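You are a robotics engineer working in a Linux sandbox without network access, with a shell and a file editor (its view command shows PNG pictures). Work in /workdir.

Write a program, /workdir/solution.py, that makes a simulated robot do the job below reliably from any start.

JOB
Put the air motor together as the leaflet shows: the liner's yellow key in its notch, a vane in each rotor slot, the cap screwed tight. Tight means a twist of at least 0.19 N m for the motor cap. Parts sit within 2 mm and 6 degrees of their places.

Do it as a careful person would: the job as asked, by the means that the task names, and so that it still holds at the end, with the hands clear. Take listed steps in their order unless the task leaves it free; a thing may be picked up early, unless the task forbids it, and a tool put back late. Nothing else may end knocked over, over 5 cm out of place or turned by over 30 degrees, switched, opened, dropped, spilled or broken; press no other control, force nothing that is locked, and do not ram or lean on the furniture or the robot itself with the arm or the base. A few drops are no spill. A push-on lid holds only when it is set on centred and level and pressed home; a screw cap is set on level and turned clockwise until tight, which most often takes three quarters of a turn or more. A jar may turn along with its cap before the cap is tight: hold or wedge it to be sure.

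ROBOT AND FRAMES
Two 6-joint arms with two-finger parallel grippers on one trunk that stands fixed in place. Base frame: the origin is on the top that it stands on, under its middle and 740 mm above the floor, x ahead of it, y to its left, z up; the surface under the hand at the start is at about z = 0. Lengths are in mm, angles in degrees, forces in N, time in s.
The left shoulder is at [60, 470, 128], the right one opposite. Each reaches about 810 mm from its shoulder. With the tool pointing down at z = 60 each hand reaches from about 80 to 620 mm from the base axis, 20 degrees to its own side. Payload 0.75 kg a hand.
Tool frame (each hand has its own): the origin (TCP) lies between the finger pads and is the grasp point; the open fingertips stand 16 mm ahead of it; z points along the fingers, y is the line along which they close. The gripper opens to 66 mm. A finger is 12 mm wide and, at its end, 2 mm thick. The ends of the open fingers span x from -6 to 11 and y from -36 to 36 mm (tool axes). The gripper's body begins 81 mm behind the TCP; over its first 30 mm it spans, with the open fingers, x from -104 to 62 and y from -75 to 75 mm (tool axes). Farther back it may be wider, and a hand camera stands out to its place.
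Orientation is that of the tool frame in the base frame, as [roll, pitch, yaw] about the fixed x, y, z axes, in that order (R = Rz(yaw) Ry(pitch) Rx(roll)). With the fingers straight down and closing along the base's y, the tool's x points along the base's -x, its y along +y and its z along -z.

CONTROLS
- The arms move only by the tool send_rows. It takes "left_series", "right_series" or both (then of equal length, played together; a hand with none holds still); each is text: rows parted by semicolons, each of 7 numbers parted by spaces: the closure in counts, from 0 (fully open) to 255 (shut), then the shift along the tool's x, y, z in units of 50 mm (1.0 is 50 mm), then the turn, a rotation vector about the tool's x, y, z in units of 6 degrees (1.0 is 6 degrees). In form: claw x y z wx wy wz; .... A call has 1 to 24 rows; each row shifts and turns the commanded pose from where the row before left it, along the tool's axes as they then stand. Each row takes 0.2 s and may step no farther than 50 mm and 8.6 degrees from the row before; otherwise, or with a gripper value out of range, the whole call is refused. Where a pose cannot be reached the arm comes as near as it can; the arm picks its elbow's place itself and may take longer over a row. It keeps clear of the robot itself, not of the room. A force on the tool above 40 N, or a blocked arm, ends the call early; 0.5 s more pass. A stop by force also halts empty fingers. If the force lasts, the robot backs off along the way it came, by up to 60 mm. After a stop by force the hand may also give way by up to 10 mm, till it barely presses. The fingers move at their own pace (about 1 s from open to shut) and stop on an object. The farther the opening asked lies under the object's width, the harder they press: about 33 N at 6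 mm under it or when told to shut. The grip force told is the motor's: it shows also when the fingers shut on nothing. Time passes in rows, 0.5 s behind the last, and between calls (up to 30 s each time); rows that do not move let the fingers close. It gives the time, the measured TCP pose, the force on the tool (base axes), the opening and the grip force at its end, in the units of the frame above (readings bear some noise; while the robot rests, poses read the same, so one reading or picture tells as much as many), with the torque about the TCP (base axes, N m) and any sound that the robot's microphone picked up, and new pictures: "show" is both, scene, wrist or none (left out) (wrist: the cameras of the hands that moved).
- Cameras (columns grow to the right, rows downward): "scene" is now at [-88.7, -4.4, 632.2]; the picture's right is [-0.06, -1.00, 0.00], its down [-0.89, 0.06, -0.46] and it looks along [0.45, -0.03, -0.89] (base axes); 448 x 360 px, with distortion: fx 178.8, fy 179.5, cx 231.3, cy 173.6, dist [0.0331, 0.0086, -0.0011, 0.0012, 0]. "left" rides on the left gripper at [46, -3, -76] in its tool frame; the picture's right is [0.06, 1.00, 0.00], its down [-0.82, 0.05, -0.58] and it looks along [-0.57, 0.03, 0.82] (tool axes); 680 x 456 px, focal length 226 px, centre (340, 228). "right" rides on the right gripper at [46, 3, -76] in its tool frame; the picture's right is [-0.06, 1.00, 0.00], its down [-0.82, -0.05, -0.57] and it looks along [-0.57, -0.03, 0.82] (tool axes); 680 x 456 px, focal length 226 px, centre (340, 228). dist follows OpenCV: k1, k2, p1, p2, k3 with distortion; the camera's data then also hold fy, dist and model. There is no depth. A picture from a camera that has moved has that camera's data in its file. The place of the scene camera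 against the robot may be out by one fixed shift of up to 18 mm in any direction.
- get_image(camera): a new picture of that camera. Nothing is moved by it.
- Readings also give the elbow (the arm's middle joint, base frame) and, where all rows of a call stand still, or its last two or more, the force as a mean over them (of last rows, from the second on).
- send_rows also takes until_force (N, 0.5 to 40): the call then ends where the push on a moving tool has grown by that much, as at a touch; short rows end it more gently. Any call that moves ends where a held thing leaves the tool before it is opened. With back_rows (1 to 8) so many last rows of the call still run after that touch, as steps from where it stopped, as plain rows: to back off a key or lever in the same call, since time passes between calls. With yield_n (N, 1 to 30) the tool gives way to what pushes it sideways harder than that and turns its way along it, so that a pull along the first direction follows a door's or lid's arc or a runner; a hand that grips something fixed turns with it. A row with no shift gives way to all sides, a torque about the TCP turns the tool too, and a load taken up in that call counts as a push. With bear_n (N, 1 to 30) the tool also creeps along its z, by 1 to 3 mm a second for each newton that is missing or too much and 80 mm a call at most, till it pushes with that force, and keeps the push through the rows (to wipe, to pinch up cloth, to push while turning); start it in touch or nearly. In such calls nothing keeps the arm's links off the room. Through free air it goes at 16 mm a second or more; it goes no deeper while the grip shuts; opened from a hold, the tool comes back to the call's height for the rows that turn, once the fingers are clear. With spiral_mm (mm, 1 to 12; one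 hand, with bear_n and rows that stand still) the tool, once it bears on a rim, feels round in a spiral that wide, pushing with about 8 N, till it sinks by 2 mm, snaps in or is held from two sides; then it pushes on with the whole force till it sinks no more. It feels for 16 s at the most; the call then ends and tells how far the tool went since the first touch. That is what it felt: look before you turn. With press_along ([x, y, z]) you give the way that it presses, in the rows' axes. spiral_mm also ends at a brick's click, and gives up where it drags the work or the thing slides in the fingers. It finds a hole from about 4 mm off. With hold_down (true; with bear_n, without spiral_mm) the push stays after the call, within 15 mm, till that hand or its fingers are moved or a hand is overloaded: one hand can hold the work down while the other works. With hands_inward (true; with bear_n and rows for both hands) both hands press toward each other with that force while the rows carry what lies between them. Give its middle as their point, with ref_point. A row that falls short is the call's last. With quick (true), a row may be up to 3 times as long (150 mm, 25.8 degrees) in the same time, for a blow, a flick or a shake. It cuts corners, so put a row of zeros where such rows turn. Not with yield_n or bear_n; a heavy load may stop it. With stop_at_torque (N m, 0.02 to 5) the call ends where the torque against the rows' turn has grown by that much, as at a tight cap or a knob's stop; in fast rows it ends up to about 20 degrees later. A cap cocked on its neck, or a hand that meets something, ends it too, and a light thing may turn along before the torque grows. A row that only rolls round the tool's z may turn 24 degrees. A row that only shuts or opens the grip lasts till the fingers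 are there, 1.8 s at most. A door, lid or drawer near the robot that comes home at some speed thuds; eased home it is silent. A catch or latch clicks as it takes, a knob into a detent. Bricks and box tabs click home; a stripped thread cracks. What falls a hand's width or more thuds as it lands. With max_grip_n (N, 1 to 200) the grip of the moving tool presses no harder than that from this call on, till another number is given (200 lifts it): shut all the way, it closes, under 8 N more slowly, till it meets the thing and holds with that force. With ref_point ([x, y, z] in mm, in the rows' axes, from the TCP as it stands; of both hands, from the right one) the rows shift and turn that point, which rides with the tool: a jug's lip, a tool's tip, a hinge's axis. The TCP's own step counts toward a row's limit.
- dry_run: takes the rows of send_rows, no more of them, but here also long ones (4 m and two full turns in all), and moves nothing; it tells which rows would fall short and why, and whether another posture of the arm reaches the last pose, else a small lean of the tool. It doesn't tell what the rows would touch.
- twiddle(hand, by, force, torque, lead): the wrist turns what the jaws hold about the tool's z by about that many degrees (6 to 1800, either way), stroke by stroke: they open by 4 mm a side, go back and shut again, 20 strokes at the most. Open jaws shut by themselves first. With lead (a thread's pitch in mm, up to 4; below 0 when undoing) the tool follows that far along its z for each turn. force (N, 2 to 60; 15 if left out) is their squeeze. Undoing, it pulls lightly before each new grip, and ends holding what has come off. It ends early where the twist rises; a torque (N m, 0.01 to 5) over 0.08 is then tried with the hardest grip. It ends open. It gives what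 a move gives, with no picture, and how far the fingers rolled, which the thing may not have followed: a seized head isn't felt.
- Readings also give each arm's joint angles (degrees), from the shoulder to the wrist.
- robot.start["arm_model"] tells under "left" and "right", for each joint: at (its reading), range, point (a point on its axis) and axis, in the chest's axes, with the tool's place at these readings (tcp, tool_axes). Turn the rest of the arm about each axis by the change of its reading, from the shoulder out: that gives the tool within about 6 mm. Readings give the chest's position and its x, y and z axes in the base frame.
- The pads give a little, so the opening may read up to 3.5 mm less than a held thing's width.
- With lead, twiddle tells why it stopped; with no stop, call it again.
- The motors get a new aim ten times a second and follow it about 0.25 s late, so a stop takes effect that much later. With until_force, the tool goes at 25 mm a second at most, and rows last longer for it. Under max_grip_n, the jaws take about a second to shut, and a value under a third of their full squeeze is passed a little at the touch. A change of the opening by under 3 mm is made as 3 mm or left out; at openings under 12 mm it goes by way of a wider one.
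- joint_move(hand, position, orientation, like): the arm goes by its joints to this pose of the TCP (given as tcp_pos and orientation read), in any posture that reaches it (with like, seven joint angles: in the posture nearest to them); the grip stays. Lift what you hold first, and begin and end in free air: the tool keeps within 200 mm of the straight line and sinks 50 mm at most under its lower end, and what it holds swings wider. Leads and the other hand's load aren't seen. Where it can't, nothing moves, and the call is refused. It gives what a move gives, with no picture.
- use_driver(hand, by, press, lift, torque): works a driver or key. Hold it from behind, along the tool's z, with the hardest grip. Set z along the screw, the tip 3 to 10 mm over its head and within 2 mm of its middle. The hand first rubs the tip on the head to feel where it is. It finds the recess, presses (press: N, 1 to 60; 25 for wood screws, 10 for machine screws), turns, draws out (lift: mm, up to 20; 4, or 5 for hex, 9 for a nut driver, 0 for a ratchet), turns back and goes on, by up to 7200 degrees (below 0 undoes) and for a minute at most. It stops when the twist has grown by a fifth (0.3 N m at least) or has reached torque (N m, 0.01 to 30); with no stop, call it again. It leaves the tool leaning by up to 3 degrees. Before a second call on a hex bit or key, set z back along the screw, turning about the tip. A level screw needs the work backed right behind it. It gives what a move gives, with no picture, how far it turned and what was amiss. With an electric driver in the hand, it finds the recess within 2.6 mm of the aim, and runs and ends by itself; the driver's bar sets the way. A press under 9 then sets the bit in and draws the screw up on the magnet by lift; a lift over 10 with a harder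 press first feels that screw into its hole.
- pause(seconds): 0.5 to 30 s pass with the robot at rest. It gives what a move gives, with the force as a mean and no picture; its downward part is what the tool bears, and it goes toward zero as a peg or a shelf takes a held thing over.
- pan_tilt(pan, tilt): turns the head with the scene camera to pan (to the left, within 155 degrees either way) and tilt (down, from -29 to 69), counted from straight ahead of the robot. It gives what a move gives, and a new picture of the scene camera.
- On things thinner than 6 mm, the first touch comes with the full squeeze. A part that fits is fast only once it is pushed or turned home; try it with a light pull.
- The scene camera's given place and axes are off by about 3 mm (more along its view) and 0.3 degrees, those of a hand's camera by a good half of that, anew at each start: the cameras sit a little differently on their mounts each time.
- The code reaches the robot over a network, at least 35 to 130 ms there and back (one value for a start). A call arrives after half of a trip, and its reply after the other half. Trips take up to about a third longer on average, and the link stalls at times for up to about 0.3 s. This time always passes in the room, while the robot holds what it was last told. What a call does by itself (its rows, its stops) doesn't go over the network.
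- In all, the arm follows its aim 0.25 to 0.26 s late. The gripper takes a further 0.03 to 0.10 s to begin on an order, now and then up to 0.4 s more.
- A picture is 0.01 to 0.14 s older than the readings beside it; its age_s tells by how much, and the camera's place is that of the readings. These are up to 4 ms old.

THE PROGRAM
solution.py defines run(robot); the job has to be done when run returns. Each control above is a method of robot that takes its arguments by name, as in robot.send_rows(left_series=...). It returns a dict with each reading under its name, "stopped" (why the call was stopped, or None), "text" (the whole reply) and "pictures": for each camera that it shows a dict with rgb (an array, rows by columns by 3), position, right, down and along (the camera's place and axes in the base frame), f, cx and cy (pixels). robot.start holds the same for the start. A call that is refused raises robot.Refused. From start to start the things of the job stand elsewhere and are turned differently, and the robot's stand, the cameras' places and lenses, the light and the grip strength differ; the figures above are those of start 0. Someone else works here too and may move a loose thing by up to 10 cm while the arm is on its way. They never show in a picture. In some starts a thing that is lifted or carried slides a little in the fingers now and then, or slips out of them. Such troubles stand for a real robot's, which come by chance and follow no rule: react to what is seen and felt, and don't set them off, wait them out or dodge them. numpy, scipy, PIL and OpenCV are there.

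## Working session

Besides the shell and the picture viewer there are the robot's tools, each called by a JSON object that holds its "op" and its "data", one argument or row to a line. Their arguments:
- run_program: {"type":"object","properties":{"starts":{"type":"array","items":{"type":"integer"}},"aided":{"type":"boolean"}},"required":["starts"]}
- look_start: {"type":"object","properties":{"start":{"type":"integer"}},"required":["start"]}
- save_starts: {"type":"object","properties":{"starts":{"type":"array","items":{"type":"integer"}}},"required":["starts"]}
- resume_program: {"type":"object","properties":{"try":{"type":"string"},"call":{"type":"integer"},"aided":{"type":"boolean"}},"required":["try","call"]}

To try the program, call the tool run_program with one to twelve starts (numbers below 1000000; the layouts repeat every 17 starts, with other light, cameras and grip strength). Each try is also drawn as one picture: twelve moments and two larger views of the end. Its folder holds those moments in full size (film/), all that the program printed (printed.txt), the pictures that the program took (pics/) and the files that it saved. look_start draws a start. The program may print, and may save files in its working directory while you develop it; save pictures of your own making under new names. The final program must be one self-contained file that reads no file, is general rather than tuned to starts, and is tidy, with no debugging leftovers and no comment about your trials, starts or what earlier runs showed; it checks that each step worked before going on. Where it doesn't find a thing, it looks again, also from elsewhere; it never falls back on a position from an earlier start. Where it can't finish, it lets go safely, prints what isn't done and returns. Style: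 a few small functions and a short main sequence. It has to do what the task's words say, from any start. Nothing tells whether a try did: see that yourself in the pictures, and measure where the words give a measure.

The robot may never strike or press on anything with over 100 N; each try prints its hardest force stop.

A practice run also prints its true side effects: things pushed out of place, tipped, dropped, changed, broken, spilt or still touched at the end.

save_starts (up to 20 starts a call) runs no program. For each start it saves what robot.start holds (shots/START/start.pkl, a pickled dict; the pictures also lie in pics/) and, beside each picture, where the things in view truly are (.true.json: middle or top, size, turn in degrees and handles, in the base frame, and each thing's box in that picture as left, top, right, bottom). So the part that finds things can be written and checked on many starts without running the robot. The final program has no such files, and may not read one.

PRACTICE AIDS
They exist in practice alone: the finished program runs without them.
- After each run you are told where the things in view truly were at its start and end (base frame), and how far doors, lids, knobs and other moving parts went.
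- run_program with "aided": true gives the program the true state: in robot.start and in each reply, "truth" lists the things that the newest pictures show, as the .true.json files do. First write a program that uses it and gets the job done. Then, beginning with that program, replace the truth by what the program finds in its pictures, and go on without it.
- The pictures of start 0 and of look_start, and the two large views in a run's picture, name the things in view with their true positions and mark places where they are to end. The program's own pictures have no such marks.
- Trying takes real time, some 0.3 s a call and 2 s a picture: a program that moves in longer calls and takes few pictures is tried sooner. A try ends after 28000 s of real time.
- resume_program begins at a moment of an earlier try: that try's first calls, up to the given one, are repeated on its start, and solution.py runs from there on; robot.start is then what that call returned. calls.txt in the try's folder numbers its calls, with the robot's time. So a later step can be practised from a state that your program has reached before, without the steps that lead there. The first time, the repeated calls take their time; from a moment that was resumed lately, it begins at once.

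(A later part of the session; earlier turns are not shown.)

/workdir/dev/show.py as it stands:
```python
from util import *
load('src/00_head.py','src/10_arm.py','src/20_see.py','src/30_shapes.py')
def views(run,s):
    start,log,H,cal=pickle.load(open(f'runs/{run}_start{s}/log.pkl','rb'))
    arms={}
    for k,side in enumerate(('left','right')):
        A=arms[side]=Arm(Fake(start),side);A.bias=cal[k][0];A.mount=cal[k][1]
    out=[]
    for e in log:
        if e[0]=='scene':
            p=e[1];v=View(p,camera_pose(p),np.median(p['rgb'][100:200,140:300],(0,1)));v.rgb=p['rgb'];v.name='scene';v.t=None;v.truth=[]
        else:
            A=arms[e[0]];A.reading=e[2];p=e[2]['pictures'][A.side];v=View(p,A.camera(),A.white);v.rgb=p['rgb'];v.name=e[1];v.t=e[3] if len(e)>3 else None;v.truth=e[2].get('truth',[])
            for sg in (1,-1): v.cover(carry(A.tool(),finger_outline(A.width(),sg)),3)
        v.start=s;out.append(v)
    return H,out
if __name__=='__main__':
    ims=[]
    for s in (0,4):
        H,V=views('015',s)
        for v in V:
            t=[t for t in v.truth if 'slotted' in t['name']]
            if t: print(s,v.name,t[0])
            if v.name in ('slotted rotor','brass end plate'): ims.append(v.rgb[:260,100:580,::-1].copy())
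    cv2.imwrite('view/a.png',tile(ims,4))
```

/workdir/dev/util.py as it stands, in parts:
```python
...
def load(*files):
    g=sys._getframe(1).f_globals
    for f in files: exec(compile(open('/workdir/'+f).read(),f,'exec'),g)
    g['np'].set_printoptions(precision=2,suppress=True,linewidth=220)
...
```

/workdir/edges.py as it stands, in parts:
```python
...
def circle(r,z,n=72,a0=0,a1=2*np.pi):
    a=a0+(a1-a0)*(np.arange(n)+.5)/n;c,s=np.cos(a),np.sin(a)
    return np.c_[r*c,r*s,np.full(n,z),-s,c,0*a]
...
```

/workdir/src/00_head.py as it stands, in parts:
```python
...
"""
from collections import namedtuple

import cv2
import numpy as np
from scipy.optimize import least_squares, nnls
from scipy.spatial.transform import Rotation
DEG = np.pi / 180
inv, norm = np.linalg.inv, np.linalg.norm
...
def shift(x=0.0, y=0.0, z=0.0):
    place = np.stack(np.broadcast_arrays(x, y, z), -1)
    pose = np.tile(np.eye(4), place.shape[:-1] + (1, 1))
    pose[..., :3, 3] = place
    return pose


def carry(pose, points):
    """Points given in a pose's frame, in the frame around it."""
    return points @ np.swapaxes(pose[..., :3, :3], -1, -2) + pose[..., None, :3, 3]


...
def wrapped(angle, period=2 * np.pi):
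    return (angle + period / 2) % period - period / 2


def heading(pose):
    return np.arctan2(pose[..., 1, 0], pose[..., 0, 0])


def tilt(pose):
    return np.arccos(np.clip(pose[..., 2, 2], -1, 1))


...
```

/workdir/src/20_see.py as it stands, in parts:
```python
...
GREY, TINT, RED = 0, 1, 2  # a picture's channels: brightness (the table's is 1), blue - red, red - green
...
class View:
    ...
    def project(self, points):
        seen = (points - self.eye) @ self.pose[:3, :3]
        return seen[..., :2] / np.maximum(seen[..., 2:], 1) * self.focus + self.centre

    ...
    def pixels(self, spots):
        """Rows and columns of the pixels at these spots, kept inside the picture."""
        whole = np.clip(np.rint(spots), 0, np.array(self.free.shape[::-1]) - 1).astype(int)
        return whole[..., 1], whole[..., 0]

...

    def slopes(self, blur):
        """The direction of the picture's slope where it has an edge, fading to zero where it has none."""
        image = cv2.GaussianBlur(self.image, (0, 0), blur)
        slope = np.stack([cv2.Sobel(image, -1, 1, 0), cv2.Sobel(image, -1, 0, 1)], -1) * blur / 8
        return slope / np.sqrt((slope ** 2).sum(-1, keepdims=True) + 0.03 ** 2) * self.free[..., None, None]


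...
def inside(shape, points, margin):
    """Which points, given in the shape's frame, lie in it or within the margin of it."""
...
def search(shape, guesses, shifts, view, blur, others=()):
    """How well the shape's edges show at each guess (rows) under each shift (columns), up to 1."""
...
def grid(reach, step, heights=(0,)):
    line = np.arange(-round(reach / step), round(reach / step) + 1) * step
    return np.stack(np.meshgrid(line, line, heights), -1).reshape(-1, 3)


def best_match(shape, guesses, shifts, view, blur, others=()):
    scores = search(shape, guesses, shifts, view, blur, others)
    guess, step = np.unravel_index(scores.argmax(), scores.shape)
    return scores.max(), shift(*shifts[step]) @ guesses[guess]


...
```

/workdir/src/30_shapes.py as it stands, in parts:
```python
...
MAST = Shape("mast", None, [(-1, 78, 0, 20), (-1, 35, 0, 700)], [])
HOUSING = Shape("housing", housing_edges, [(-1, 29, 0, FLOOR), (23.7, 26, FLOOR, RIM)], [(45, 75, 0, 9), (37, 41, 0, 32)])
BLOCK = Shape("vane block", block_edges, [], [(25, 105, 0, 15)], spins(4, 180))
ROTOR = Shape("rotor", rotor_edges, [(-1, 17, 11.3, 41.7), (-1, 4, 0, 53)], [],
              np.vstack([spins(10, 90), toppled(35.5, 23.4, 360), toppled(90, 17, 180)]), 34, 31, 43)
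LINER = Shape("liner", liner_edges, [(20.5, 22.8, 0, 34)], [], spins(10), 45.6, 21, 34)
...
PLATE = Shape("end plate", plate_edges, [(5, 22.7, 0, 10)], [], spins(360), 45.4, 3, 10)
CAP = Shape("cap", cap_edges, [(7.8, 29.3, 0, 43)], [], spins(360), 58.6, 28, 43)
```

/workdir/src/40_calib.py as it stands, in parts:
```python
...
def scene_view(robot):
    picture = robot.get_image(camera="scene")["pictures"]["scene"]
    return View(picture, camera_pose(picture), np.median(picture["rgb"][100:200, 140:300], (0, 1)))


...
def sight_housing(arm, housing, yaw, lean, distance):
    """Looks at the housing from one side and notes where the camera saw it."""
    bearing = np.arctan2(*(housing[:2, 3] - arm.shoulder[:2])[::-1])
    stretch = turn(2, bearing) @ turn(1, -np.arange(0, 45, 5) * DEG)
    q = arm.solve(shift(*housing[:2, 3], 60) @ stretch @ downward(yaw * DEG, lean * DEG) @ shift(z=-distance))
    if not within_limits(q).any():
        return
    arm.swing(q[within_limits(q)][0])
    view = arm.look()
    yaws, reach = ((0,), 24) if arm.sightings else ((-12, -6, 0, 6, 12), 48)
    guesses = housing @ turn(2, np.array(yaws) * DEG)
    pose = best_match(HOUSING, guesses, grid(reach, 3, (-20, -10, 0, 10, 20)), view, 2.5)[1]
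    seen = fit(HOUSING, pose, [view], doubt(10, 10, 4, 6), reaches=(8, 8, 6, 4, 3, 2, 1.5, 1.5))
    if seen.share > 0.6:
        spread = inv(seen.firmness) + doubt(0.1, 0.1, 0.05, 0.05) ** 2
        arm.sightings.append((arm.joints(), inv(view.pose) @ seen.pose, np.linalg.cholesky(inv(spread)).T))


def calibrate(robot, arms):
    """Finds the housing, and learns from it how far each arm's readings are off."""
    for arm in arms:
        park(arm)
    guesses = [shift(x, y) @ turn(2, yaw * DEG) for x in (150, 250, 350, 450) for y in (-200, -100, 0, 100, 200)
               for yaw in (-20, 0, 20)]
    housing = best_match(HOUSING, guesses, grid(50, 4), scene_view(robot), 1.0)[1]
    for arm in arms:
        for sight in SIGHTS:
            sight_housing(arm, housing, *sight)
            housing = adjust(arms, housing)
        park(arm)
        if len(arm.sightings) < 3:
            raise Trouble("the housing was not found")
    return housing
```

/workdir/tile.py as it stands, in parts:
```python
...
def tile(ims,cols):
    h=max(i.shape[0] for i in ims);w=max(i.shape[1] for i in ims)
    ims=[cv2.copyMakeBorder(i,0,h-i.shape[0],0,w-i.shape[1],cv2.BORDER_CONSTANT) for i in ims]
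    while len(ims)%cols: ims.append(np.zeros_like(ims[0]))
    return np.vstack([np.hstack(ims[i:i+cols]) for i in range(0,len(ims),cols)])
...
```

View /workdir/view/a.png

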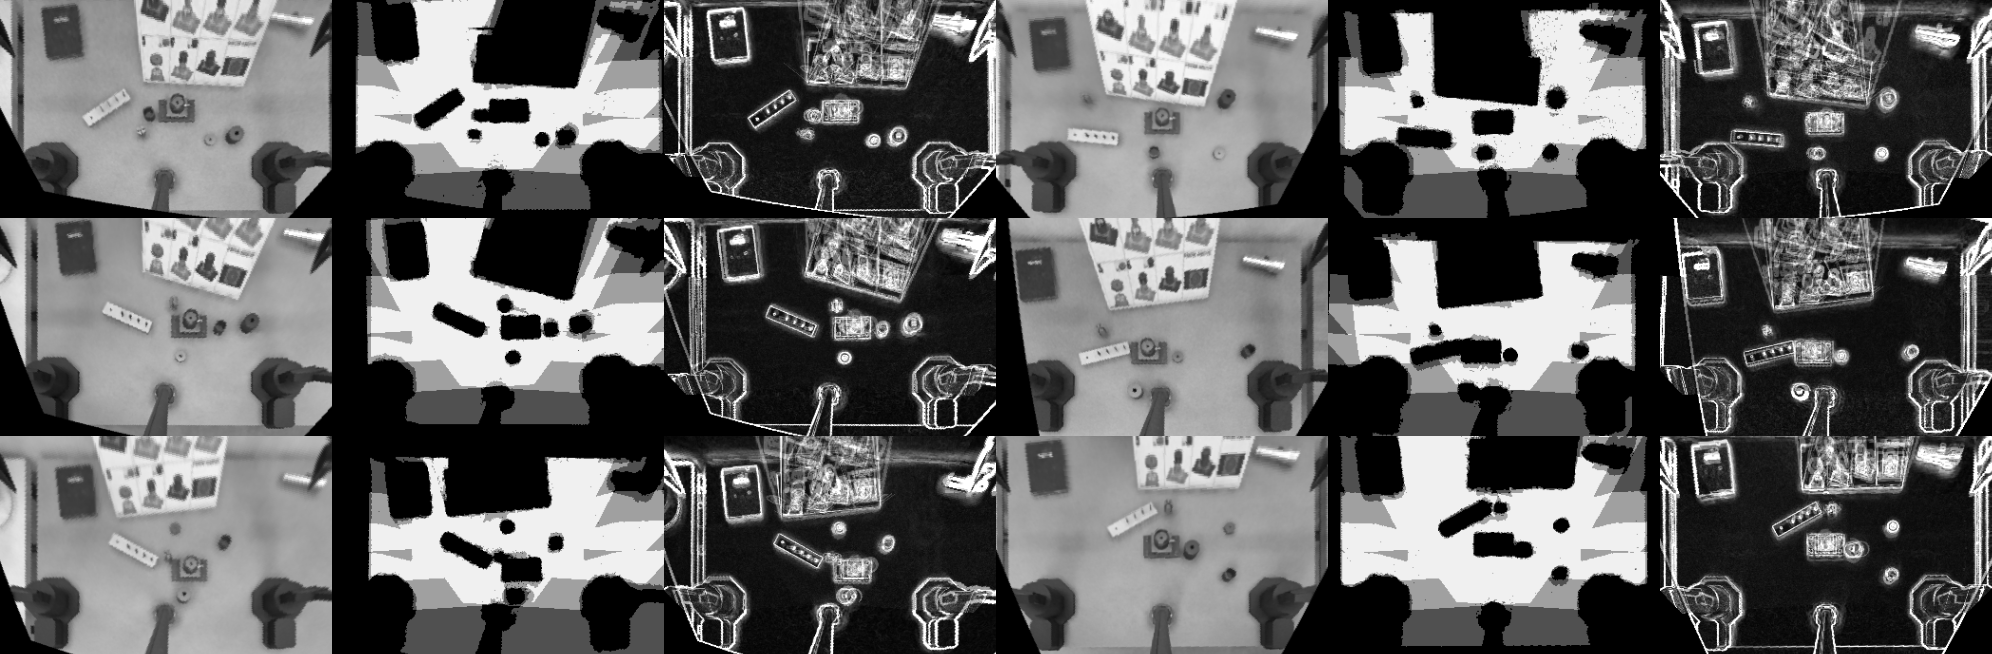

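```bash
cd /workdir && python3 - <<'E'
import re
s=open('src/20_see.py').read()
s=s.replace('''    def slopes(self, blur):
''','''    @lru_cache(maxsize=8)
    def slopes(self, blur):
''')
s=s.replace('''def best_match(shape, guesses, shifts, view, blur, others=()):
    scores = search(shape, guesses, shifts, view, blur, others)
''','''def best_match(shape, guesses, shifts, views, blur, others=()):
    scores = np.mean([search(shape, guesses, shifts, view, blur, others) for view in views], 0)
''')
open('src/20_see.py','w').write(s)
s=open('src/00_head.py').read()
s=s.replace('from collections import namedtuple\n','from collections import namedtuple\nfrom functools import lru_cache\n')
s=s.replace('from scipy.optimize','from scipy.ndimage import distance_transform_edt\nfrom scipy.optimize')
open('src/00_head.py','w').write(s)
s=open('src/40_calib.py').read()
s=s.replace('20)), view, 2.5)','20)), [view], 2.5)').replace('scene_view(robot), 1.0)','[scene_view(robot)], 1.0)')
open('src/40_calib.py','w').write(s)
E
cat > src/45_survey.py <<'E'
# ------------------------------------------------------------------ survey

CELL = 4.0
CELLS = np.stack(np.meshgrid(np.arange(-200, 760, CELL), np.arange(-720, 720, CELL), 0, indexing="ij"), -1)[:, :, 0]


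def bare_table(view):
    """Which cells of the table the picture shows bare: its largest smooth, grey patch."""
    slope = np.hypot(cv2.Sobel(view.image, -1, 1, 0), cv2.Sobel(view.image, -1, 0, 1)) / 8
    rough = norm(slope, axis=-1) / (cv2.GaussianBlur(view.image[..., GREY], (0, 0), 2) + 0.3)
    grey = (view.image[..., GREY] > 0.45) & (np.abs(view.image[..., TINT:]).max(-1) < 0.2) & (view.free > 0)
    smooth = np.uint8(grey & (rough < 0.008 + 3 * np.percentile(rough[grey], 30)))
    smooth = cv2.morphologyEx(smooth, cv2.MORPH_OPEN, np.ones((3, 3)))
    _, labels, stats, _ = cv2.connectedComponentsWithStats(smooth, connectivity=4)
    return labels[view.pixels(view.project(CELLS))] == 1 + stats[1:, cv2.CC_STAT_AREA].argmax()


def depth(cells):
    """How far each of these cells lies from the nearest that is not one of them."""
    return distance_transform_edt(cells) * CELL


def footprint(shape, pose, margin):
    return np.any([inside(shape, carry(inv(pose), CELLS + [0, 0, z]), margin) for z in (5, 25)], 0)


def hollows(covered):
    """The middles of the small patches in which the table is covered."""
    deep = depth(covered) * (depth(depth(covered) < 55) > 55)
    spots = []
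    while deep.max() > 12:
        spots.append(CELLS[np.unravel_index(deep.argmax(), deep.shape)])
        deep[norm(CELLS - spots[-1], axis=-1) < 32] = 0
    return spots


def spot_score(shape, spot, views, others):
    """How well, and in what pose, the shape fits near a spot in the two nearest pictures of it."""
    around = spot + grid(25, 25, (20,))
    clear = [view for view in views if view.free[view.pixels(view.project(around))].all()]
    nearest = sorted(clear or views, key=lambda view: norm(view.eye - spot))[:2]
    return best_match(shape, shift(*spot) @ shape.rests, grid(21, 3), nearest, 1.2, others)
E
cat > dev/q.py <<'E'
from show import *
load('src/45_survey.py')
ims=[]
def truth(s):
    d=json.load(open(glob.glob(f'/workdir/shots/{s}/pics/*scene*.true.json')[0]));return {t['name']:t for t in d}
for run,s in [('014',k) for k in (0,5,6,7,12,16)]+[('015',k) for k in (1,2,4,9)]:
    H,V=views(run,s);T=truth(s);t0=time.time()
    V=[v for v in V if v.name in('scene','survey')]
    cov=~np.any([bare_table(v) for v in V],0)
    O=[(HOUSING,H)];free=cov&~footprint(HOUSING,H,8)&~footprint(MAST,np.eye(4),-20)
    im=cv2.cvtColor(np.uint8(~free*120+~cov*80),cv2.COLOR_GRAY2BGR)
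    spots=hollows(free);print(s,len(spots))
    for p in spots: cv2.circle(im,(int((p[1]+720)/4),int((p[0]+200)/4)),2,(0,0,255),-1)
    for sh,nm in ((CAP,'motor cap'),(PLATE,'brass end plate'),(BLOCK,'vane block'),(LINER,'cylinder liner'),(ROTOR,'slotted rotor')):
        t1=time.time();R=sorted([spot_score(sh,p,V[1:],O) for p in spots],key=lambda r:-r[0]);P=R[0][1]
        c=carry(P,np.array([[0,0,26.5*(sh is ROTOR)]]))[0]
        print('  ',sh.name,np.array([r[0] for r in R[:4]]),'err',c[:2]-T[nm]['centre'][:2],'yaw',round(wrapped(heading(P)-(T[nm]['yaw']+90)*DEG)/DEG),'tilt',round(tilt(P)/DEG),round(time.time()-t1,1))
        spots=[p for p in spots if not any(inside(sh,carry(inv(P),p[None]+[0,0,z]),15)[0] for z in (5,25))];O.append((sh,P))
    ims.append(im[::-1,::-1].copy())
cv2.imwrite('view/a.png',tile(ims,5))
E
python3 dev/q.py
```

```text
Traceback (most recent call last):
  File "/workdir/dev/q.py", line 7, in <module>
    H,V=views(run,s);T=truth(s);t0=time.time()
                       ~~~~~^^^
  File "/workdir/dev/q.py", line 5, in truth
    d=json.load(open(glob.glob(f'/workdir/shots/{s}/pics/*scene*.true.json')[0]));return {t['name']:t for t in d}
                                                                                          ~^^^^^^^^
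TypeError: string indices must be integers, not 'str'
```

View /workdir/view/a.png

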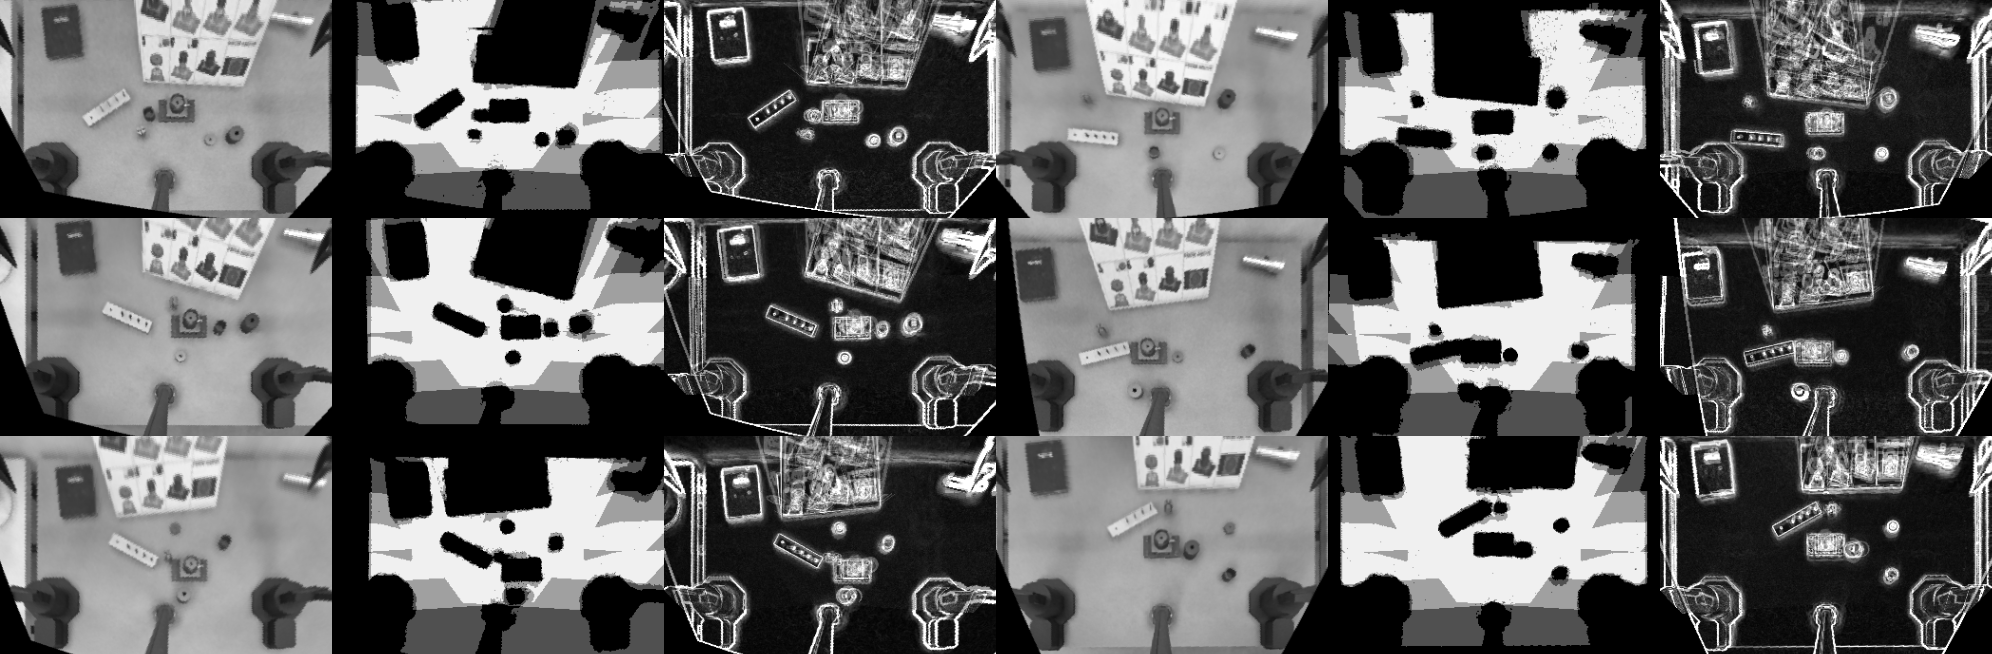

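```bash
cd /workdir && sed -i "s/return {t\['name'\]:t for t in d}/return {t['name']:t for t in d['things']}/" dev/q.py && python3 dev/q.py
```

```text
Still running in the background as job /tmp/bash_jobs.1000/25ac79d5c536 (pid 3362).
```

```bash
cd /workdir && cat /tmp/bash_jobs.1000/25ac79d5c536/stdout | head -70; kill -- -$(cat /tmp/bash_jobs.1000/25ac79d5c536/pid)
```

```text
(no output)
```

```bash
cd /workdir && timeout 100 python3 -u dev/q.py
```

```text
0 32
   cap [0.94 0.11 0.11 0.11] err [-3. -3.] yaw 118 tilt 0 0.5
   end plate [0.97 0.24 0.23 0.22] err [-3. -3.] yaw 102 tilt 0 0.3
   vane block [0.96 0.95 0.47 0.46] err [-7. -1.] yaw -179 tilt 0 12.1
   liner [0.73 0.67 0.41 0.35] err [-1.  0.] yaw -13 tilt 0 11.6
```

```bash
cd /workdir && python3 - <<'E'
s=open('src/45_survey.py').read()
a=s.index('def hollows');b=s.index('def spot_score')
s=s[:a]+'''def islands(covered):
    """The middles of the small patches in which the table is covered."""
    share = cv2.GaussianBlur(np.float32(covered), (0, 0), 40 / CELL)
    deep = depth(covered) * (depth(depth(covered) < 55) > 55) * (share < 0.55)
    spots = []
    while deep.max() > 14:
        spots.append(CELLS[np.unravel_index(deep.argmax(), deep.shape)])
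        deep[norm(CELLS - spots[-1], axis=-1) < 15 + deep.max()] = 0
    return spots


'''+s[b:]
open('src/45_survey.py','w').write(s)
s=open('dev/q.py').read().replace('hollows','islands').replace("    for sh,nm in (","    for sh,nm in () if len(sys.argv)>1 else (")
open('dev/q.py','w').write(s)
E
timeout 200 python3 -u dev/q.py x
```

```text
0 20
5 29
6 23
7 22
12 27
16 17
1 23
2 19
4 23
9 26
```

View /workdir/view/a.png

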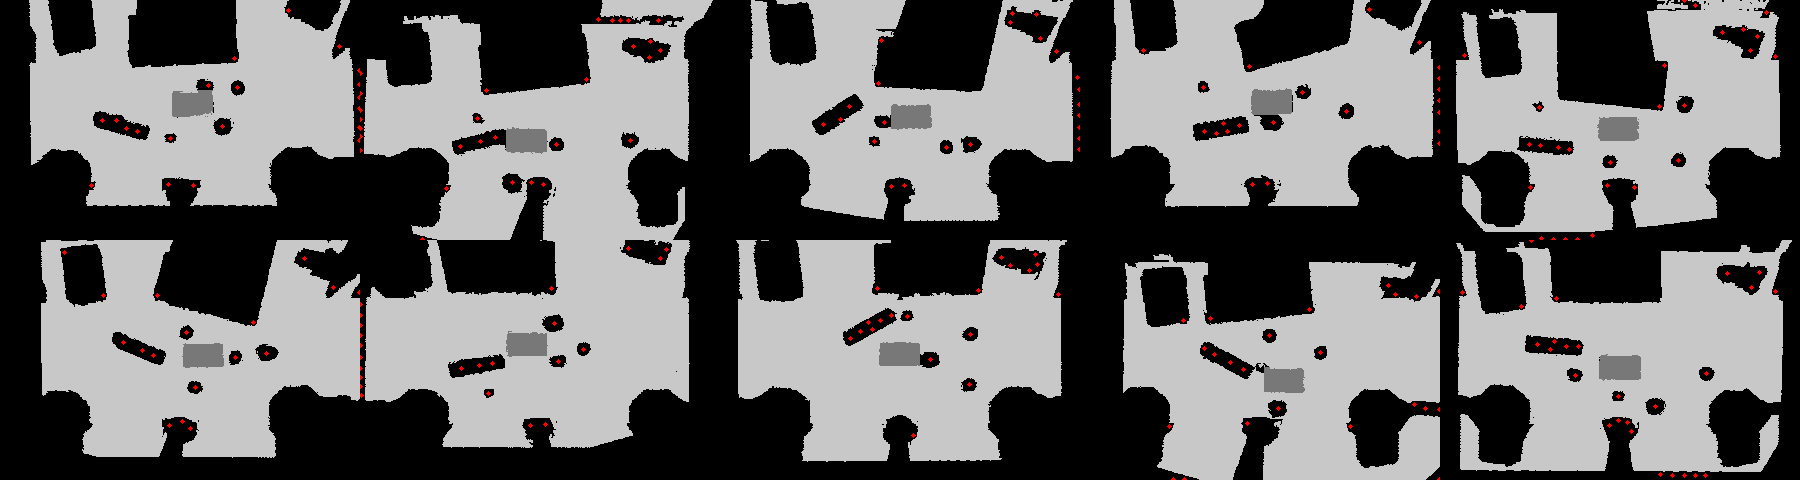

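```bash
cd /workdir && python3 - <<'E'
import json,glob
d=json.load(open(glob.glob('/workdir/shots/0/pics/*scene*.true.json')[0]))
print({k:v for k,v in d.items() if k!='things'})
for t in d['things'][:3]: print(t)
E
cat > dev/q2.py <<'E'
from show import *
ims=[]
H,V=views('014',12)
C=sorted([v for v in V if v.name!='scene' and v.free[v.pixels(v.project(np.array([[30.,0,20]]))[0])]],key=lambda v:norm(v.eye))
H2,V2=views('014',5)
C2=sorted([v for v in V2 if v.name!='scene' and v.free[v.pixels(v.project(np.array([[30.,0,20]]))[0])]],key=lambda v:norm(v.eye))
for v in C[:2]+C2[:2]:
    im=v.rgb[...,::-1].copy()
    for r,z,c in ((50,0,(0,255,0)),(50,20,(0,0,255)),(50,40,(255,0,0)),(22,100,(0,255,255)),(22,150,(0,255,255))):
        a=np.linspace(0,6.28,60)
        for p in v.project(np.c_[r*np.cos(a),r*np.sin(a),0*a+z]): cv2.circle(im,(int(p[0]),int(p[1])),1,c,-1)
    ims.append(im)
cv2.imwrite('view/a.png',tile(ims,2))
E
python3 dev/q2.py; tail -30 runs/018_start3/calls.txt | cut -c1-200 | tail -3; ls runs/018_start3/film
```

```text
{'time_s': 0.0}
{'name': 'slotted rotor', 'centre': [211.0, 37.0, 27.0], 'size': [34.0, 34.0, 53.0], 'yaw': -149.0, 'tilt': 0, 'foot_top_z': [0.0, 53.0], 'box': [211, 170, 221, 182]}
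{'name': 'rotor vane', 'centre': [266.0, 253.0, 21.0], 'size': [10.0, 3.0, 33.0], 'yaw': -17.0, 'tilt': 0, 'foot_top_z': [4.0, 37.0]}
{'name': 'rotor vane', 'centre': [256.0, 219.0, 21.0], 'size': [10.0, 3.0, 33.0], 'yaw': -17.0, 'tilt': 0, 'foot_top_z': [4.0, 37.0]}
320 366.7 s send_rows
321 367.7 s send_rows
322 368.9 s send_rows
00_0s.png
01_24s.png
02_50s.png
03_61s.png
04_82s.png
05_108s.png
06_135s.png
07_169s.png
08_208s.png
09_245s.png
10_302s.png
11_369s.png
```

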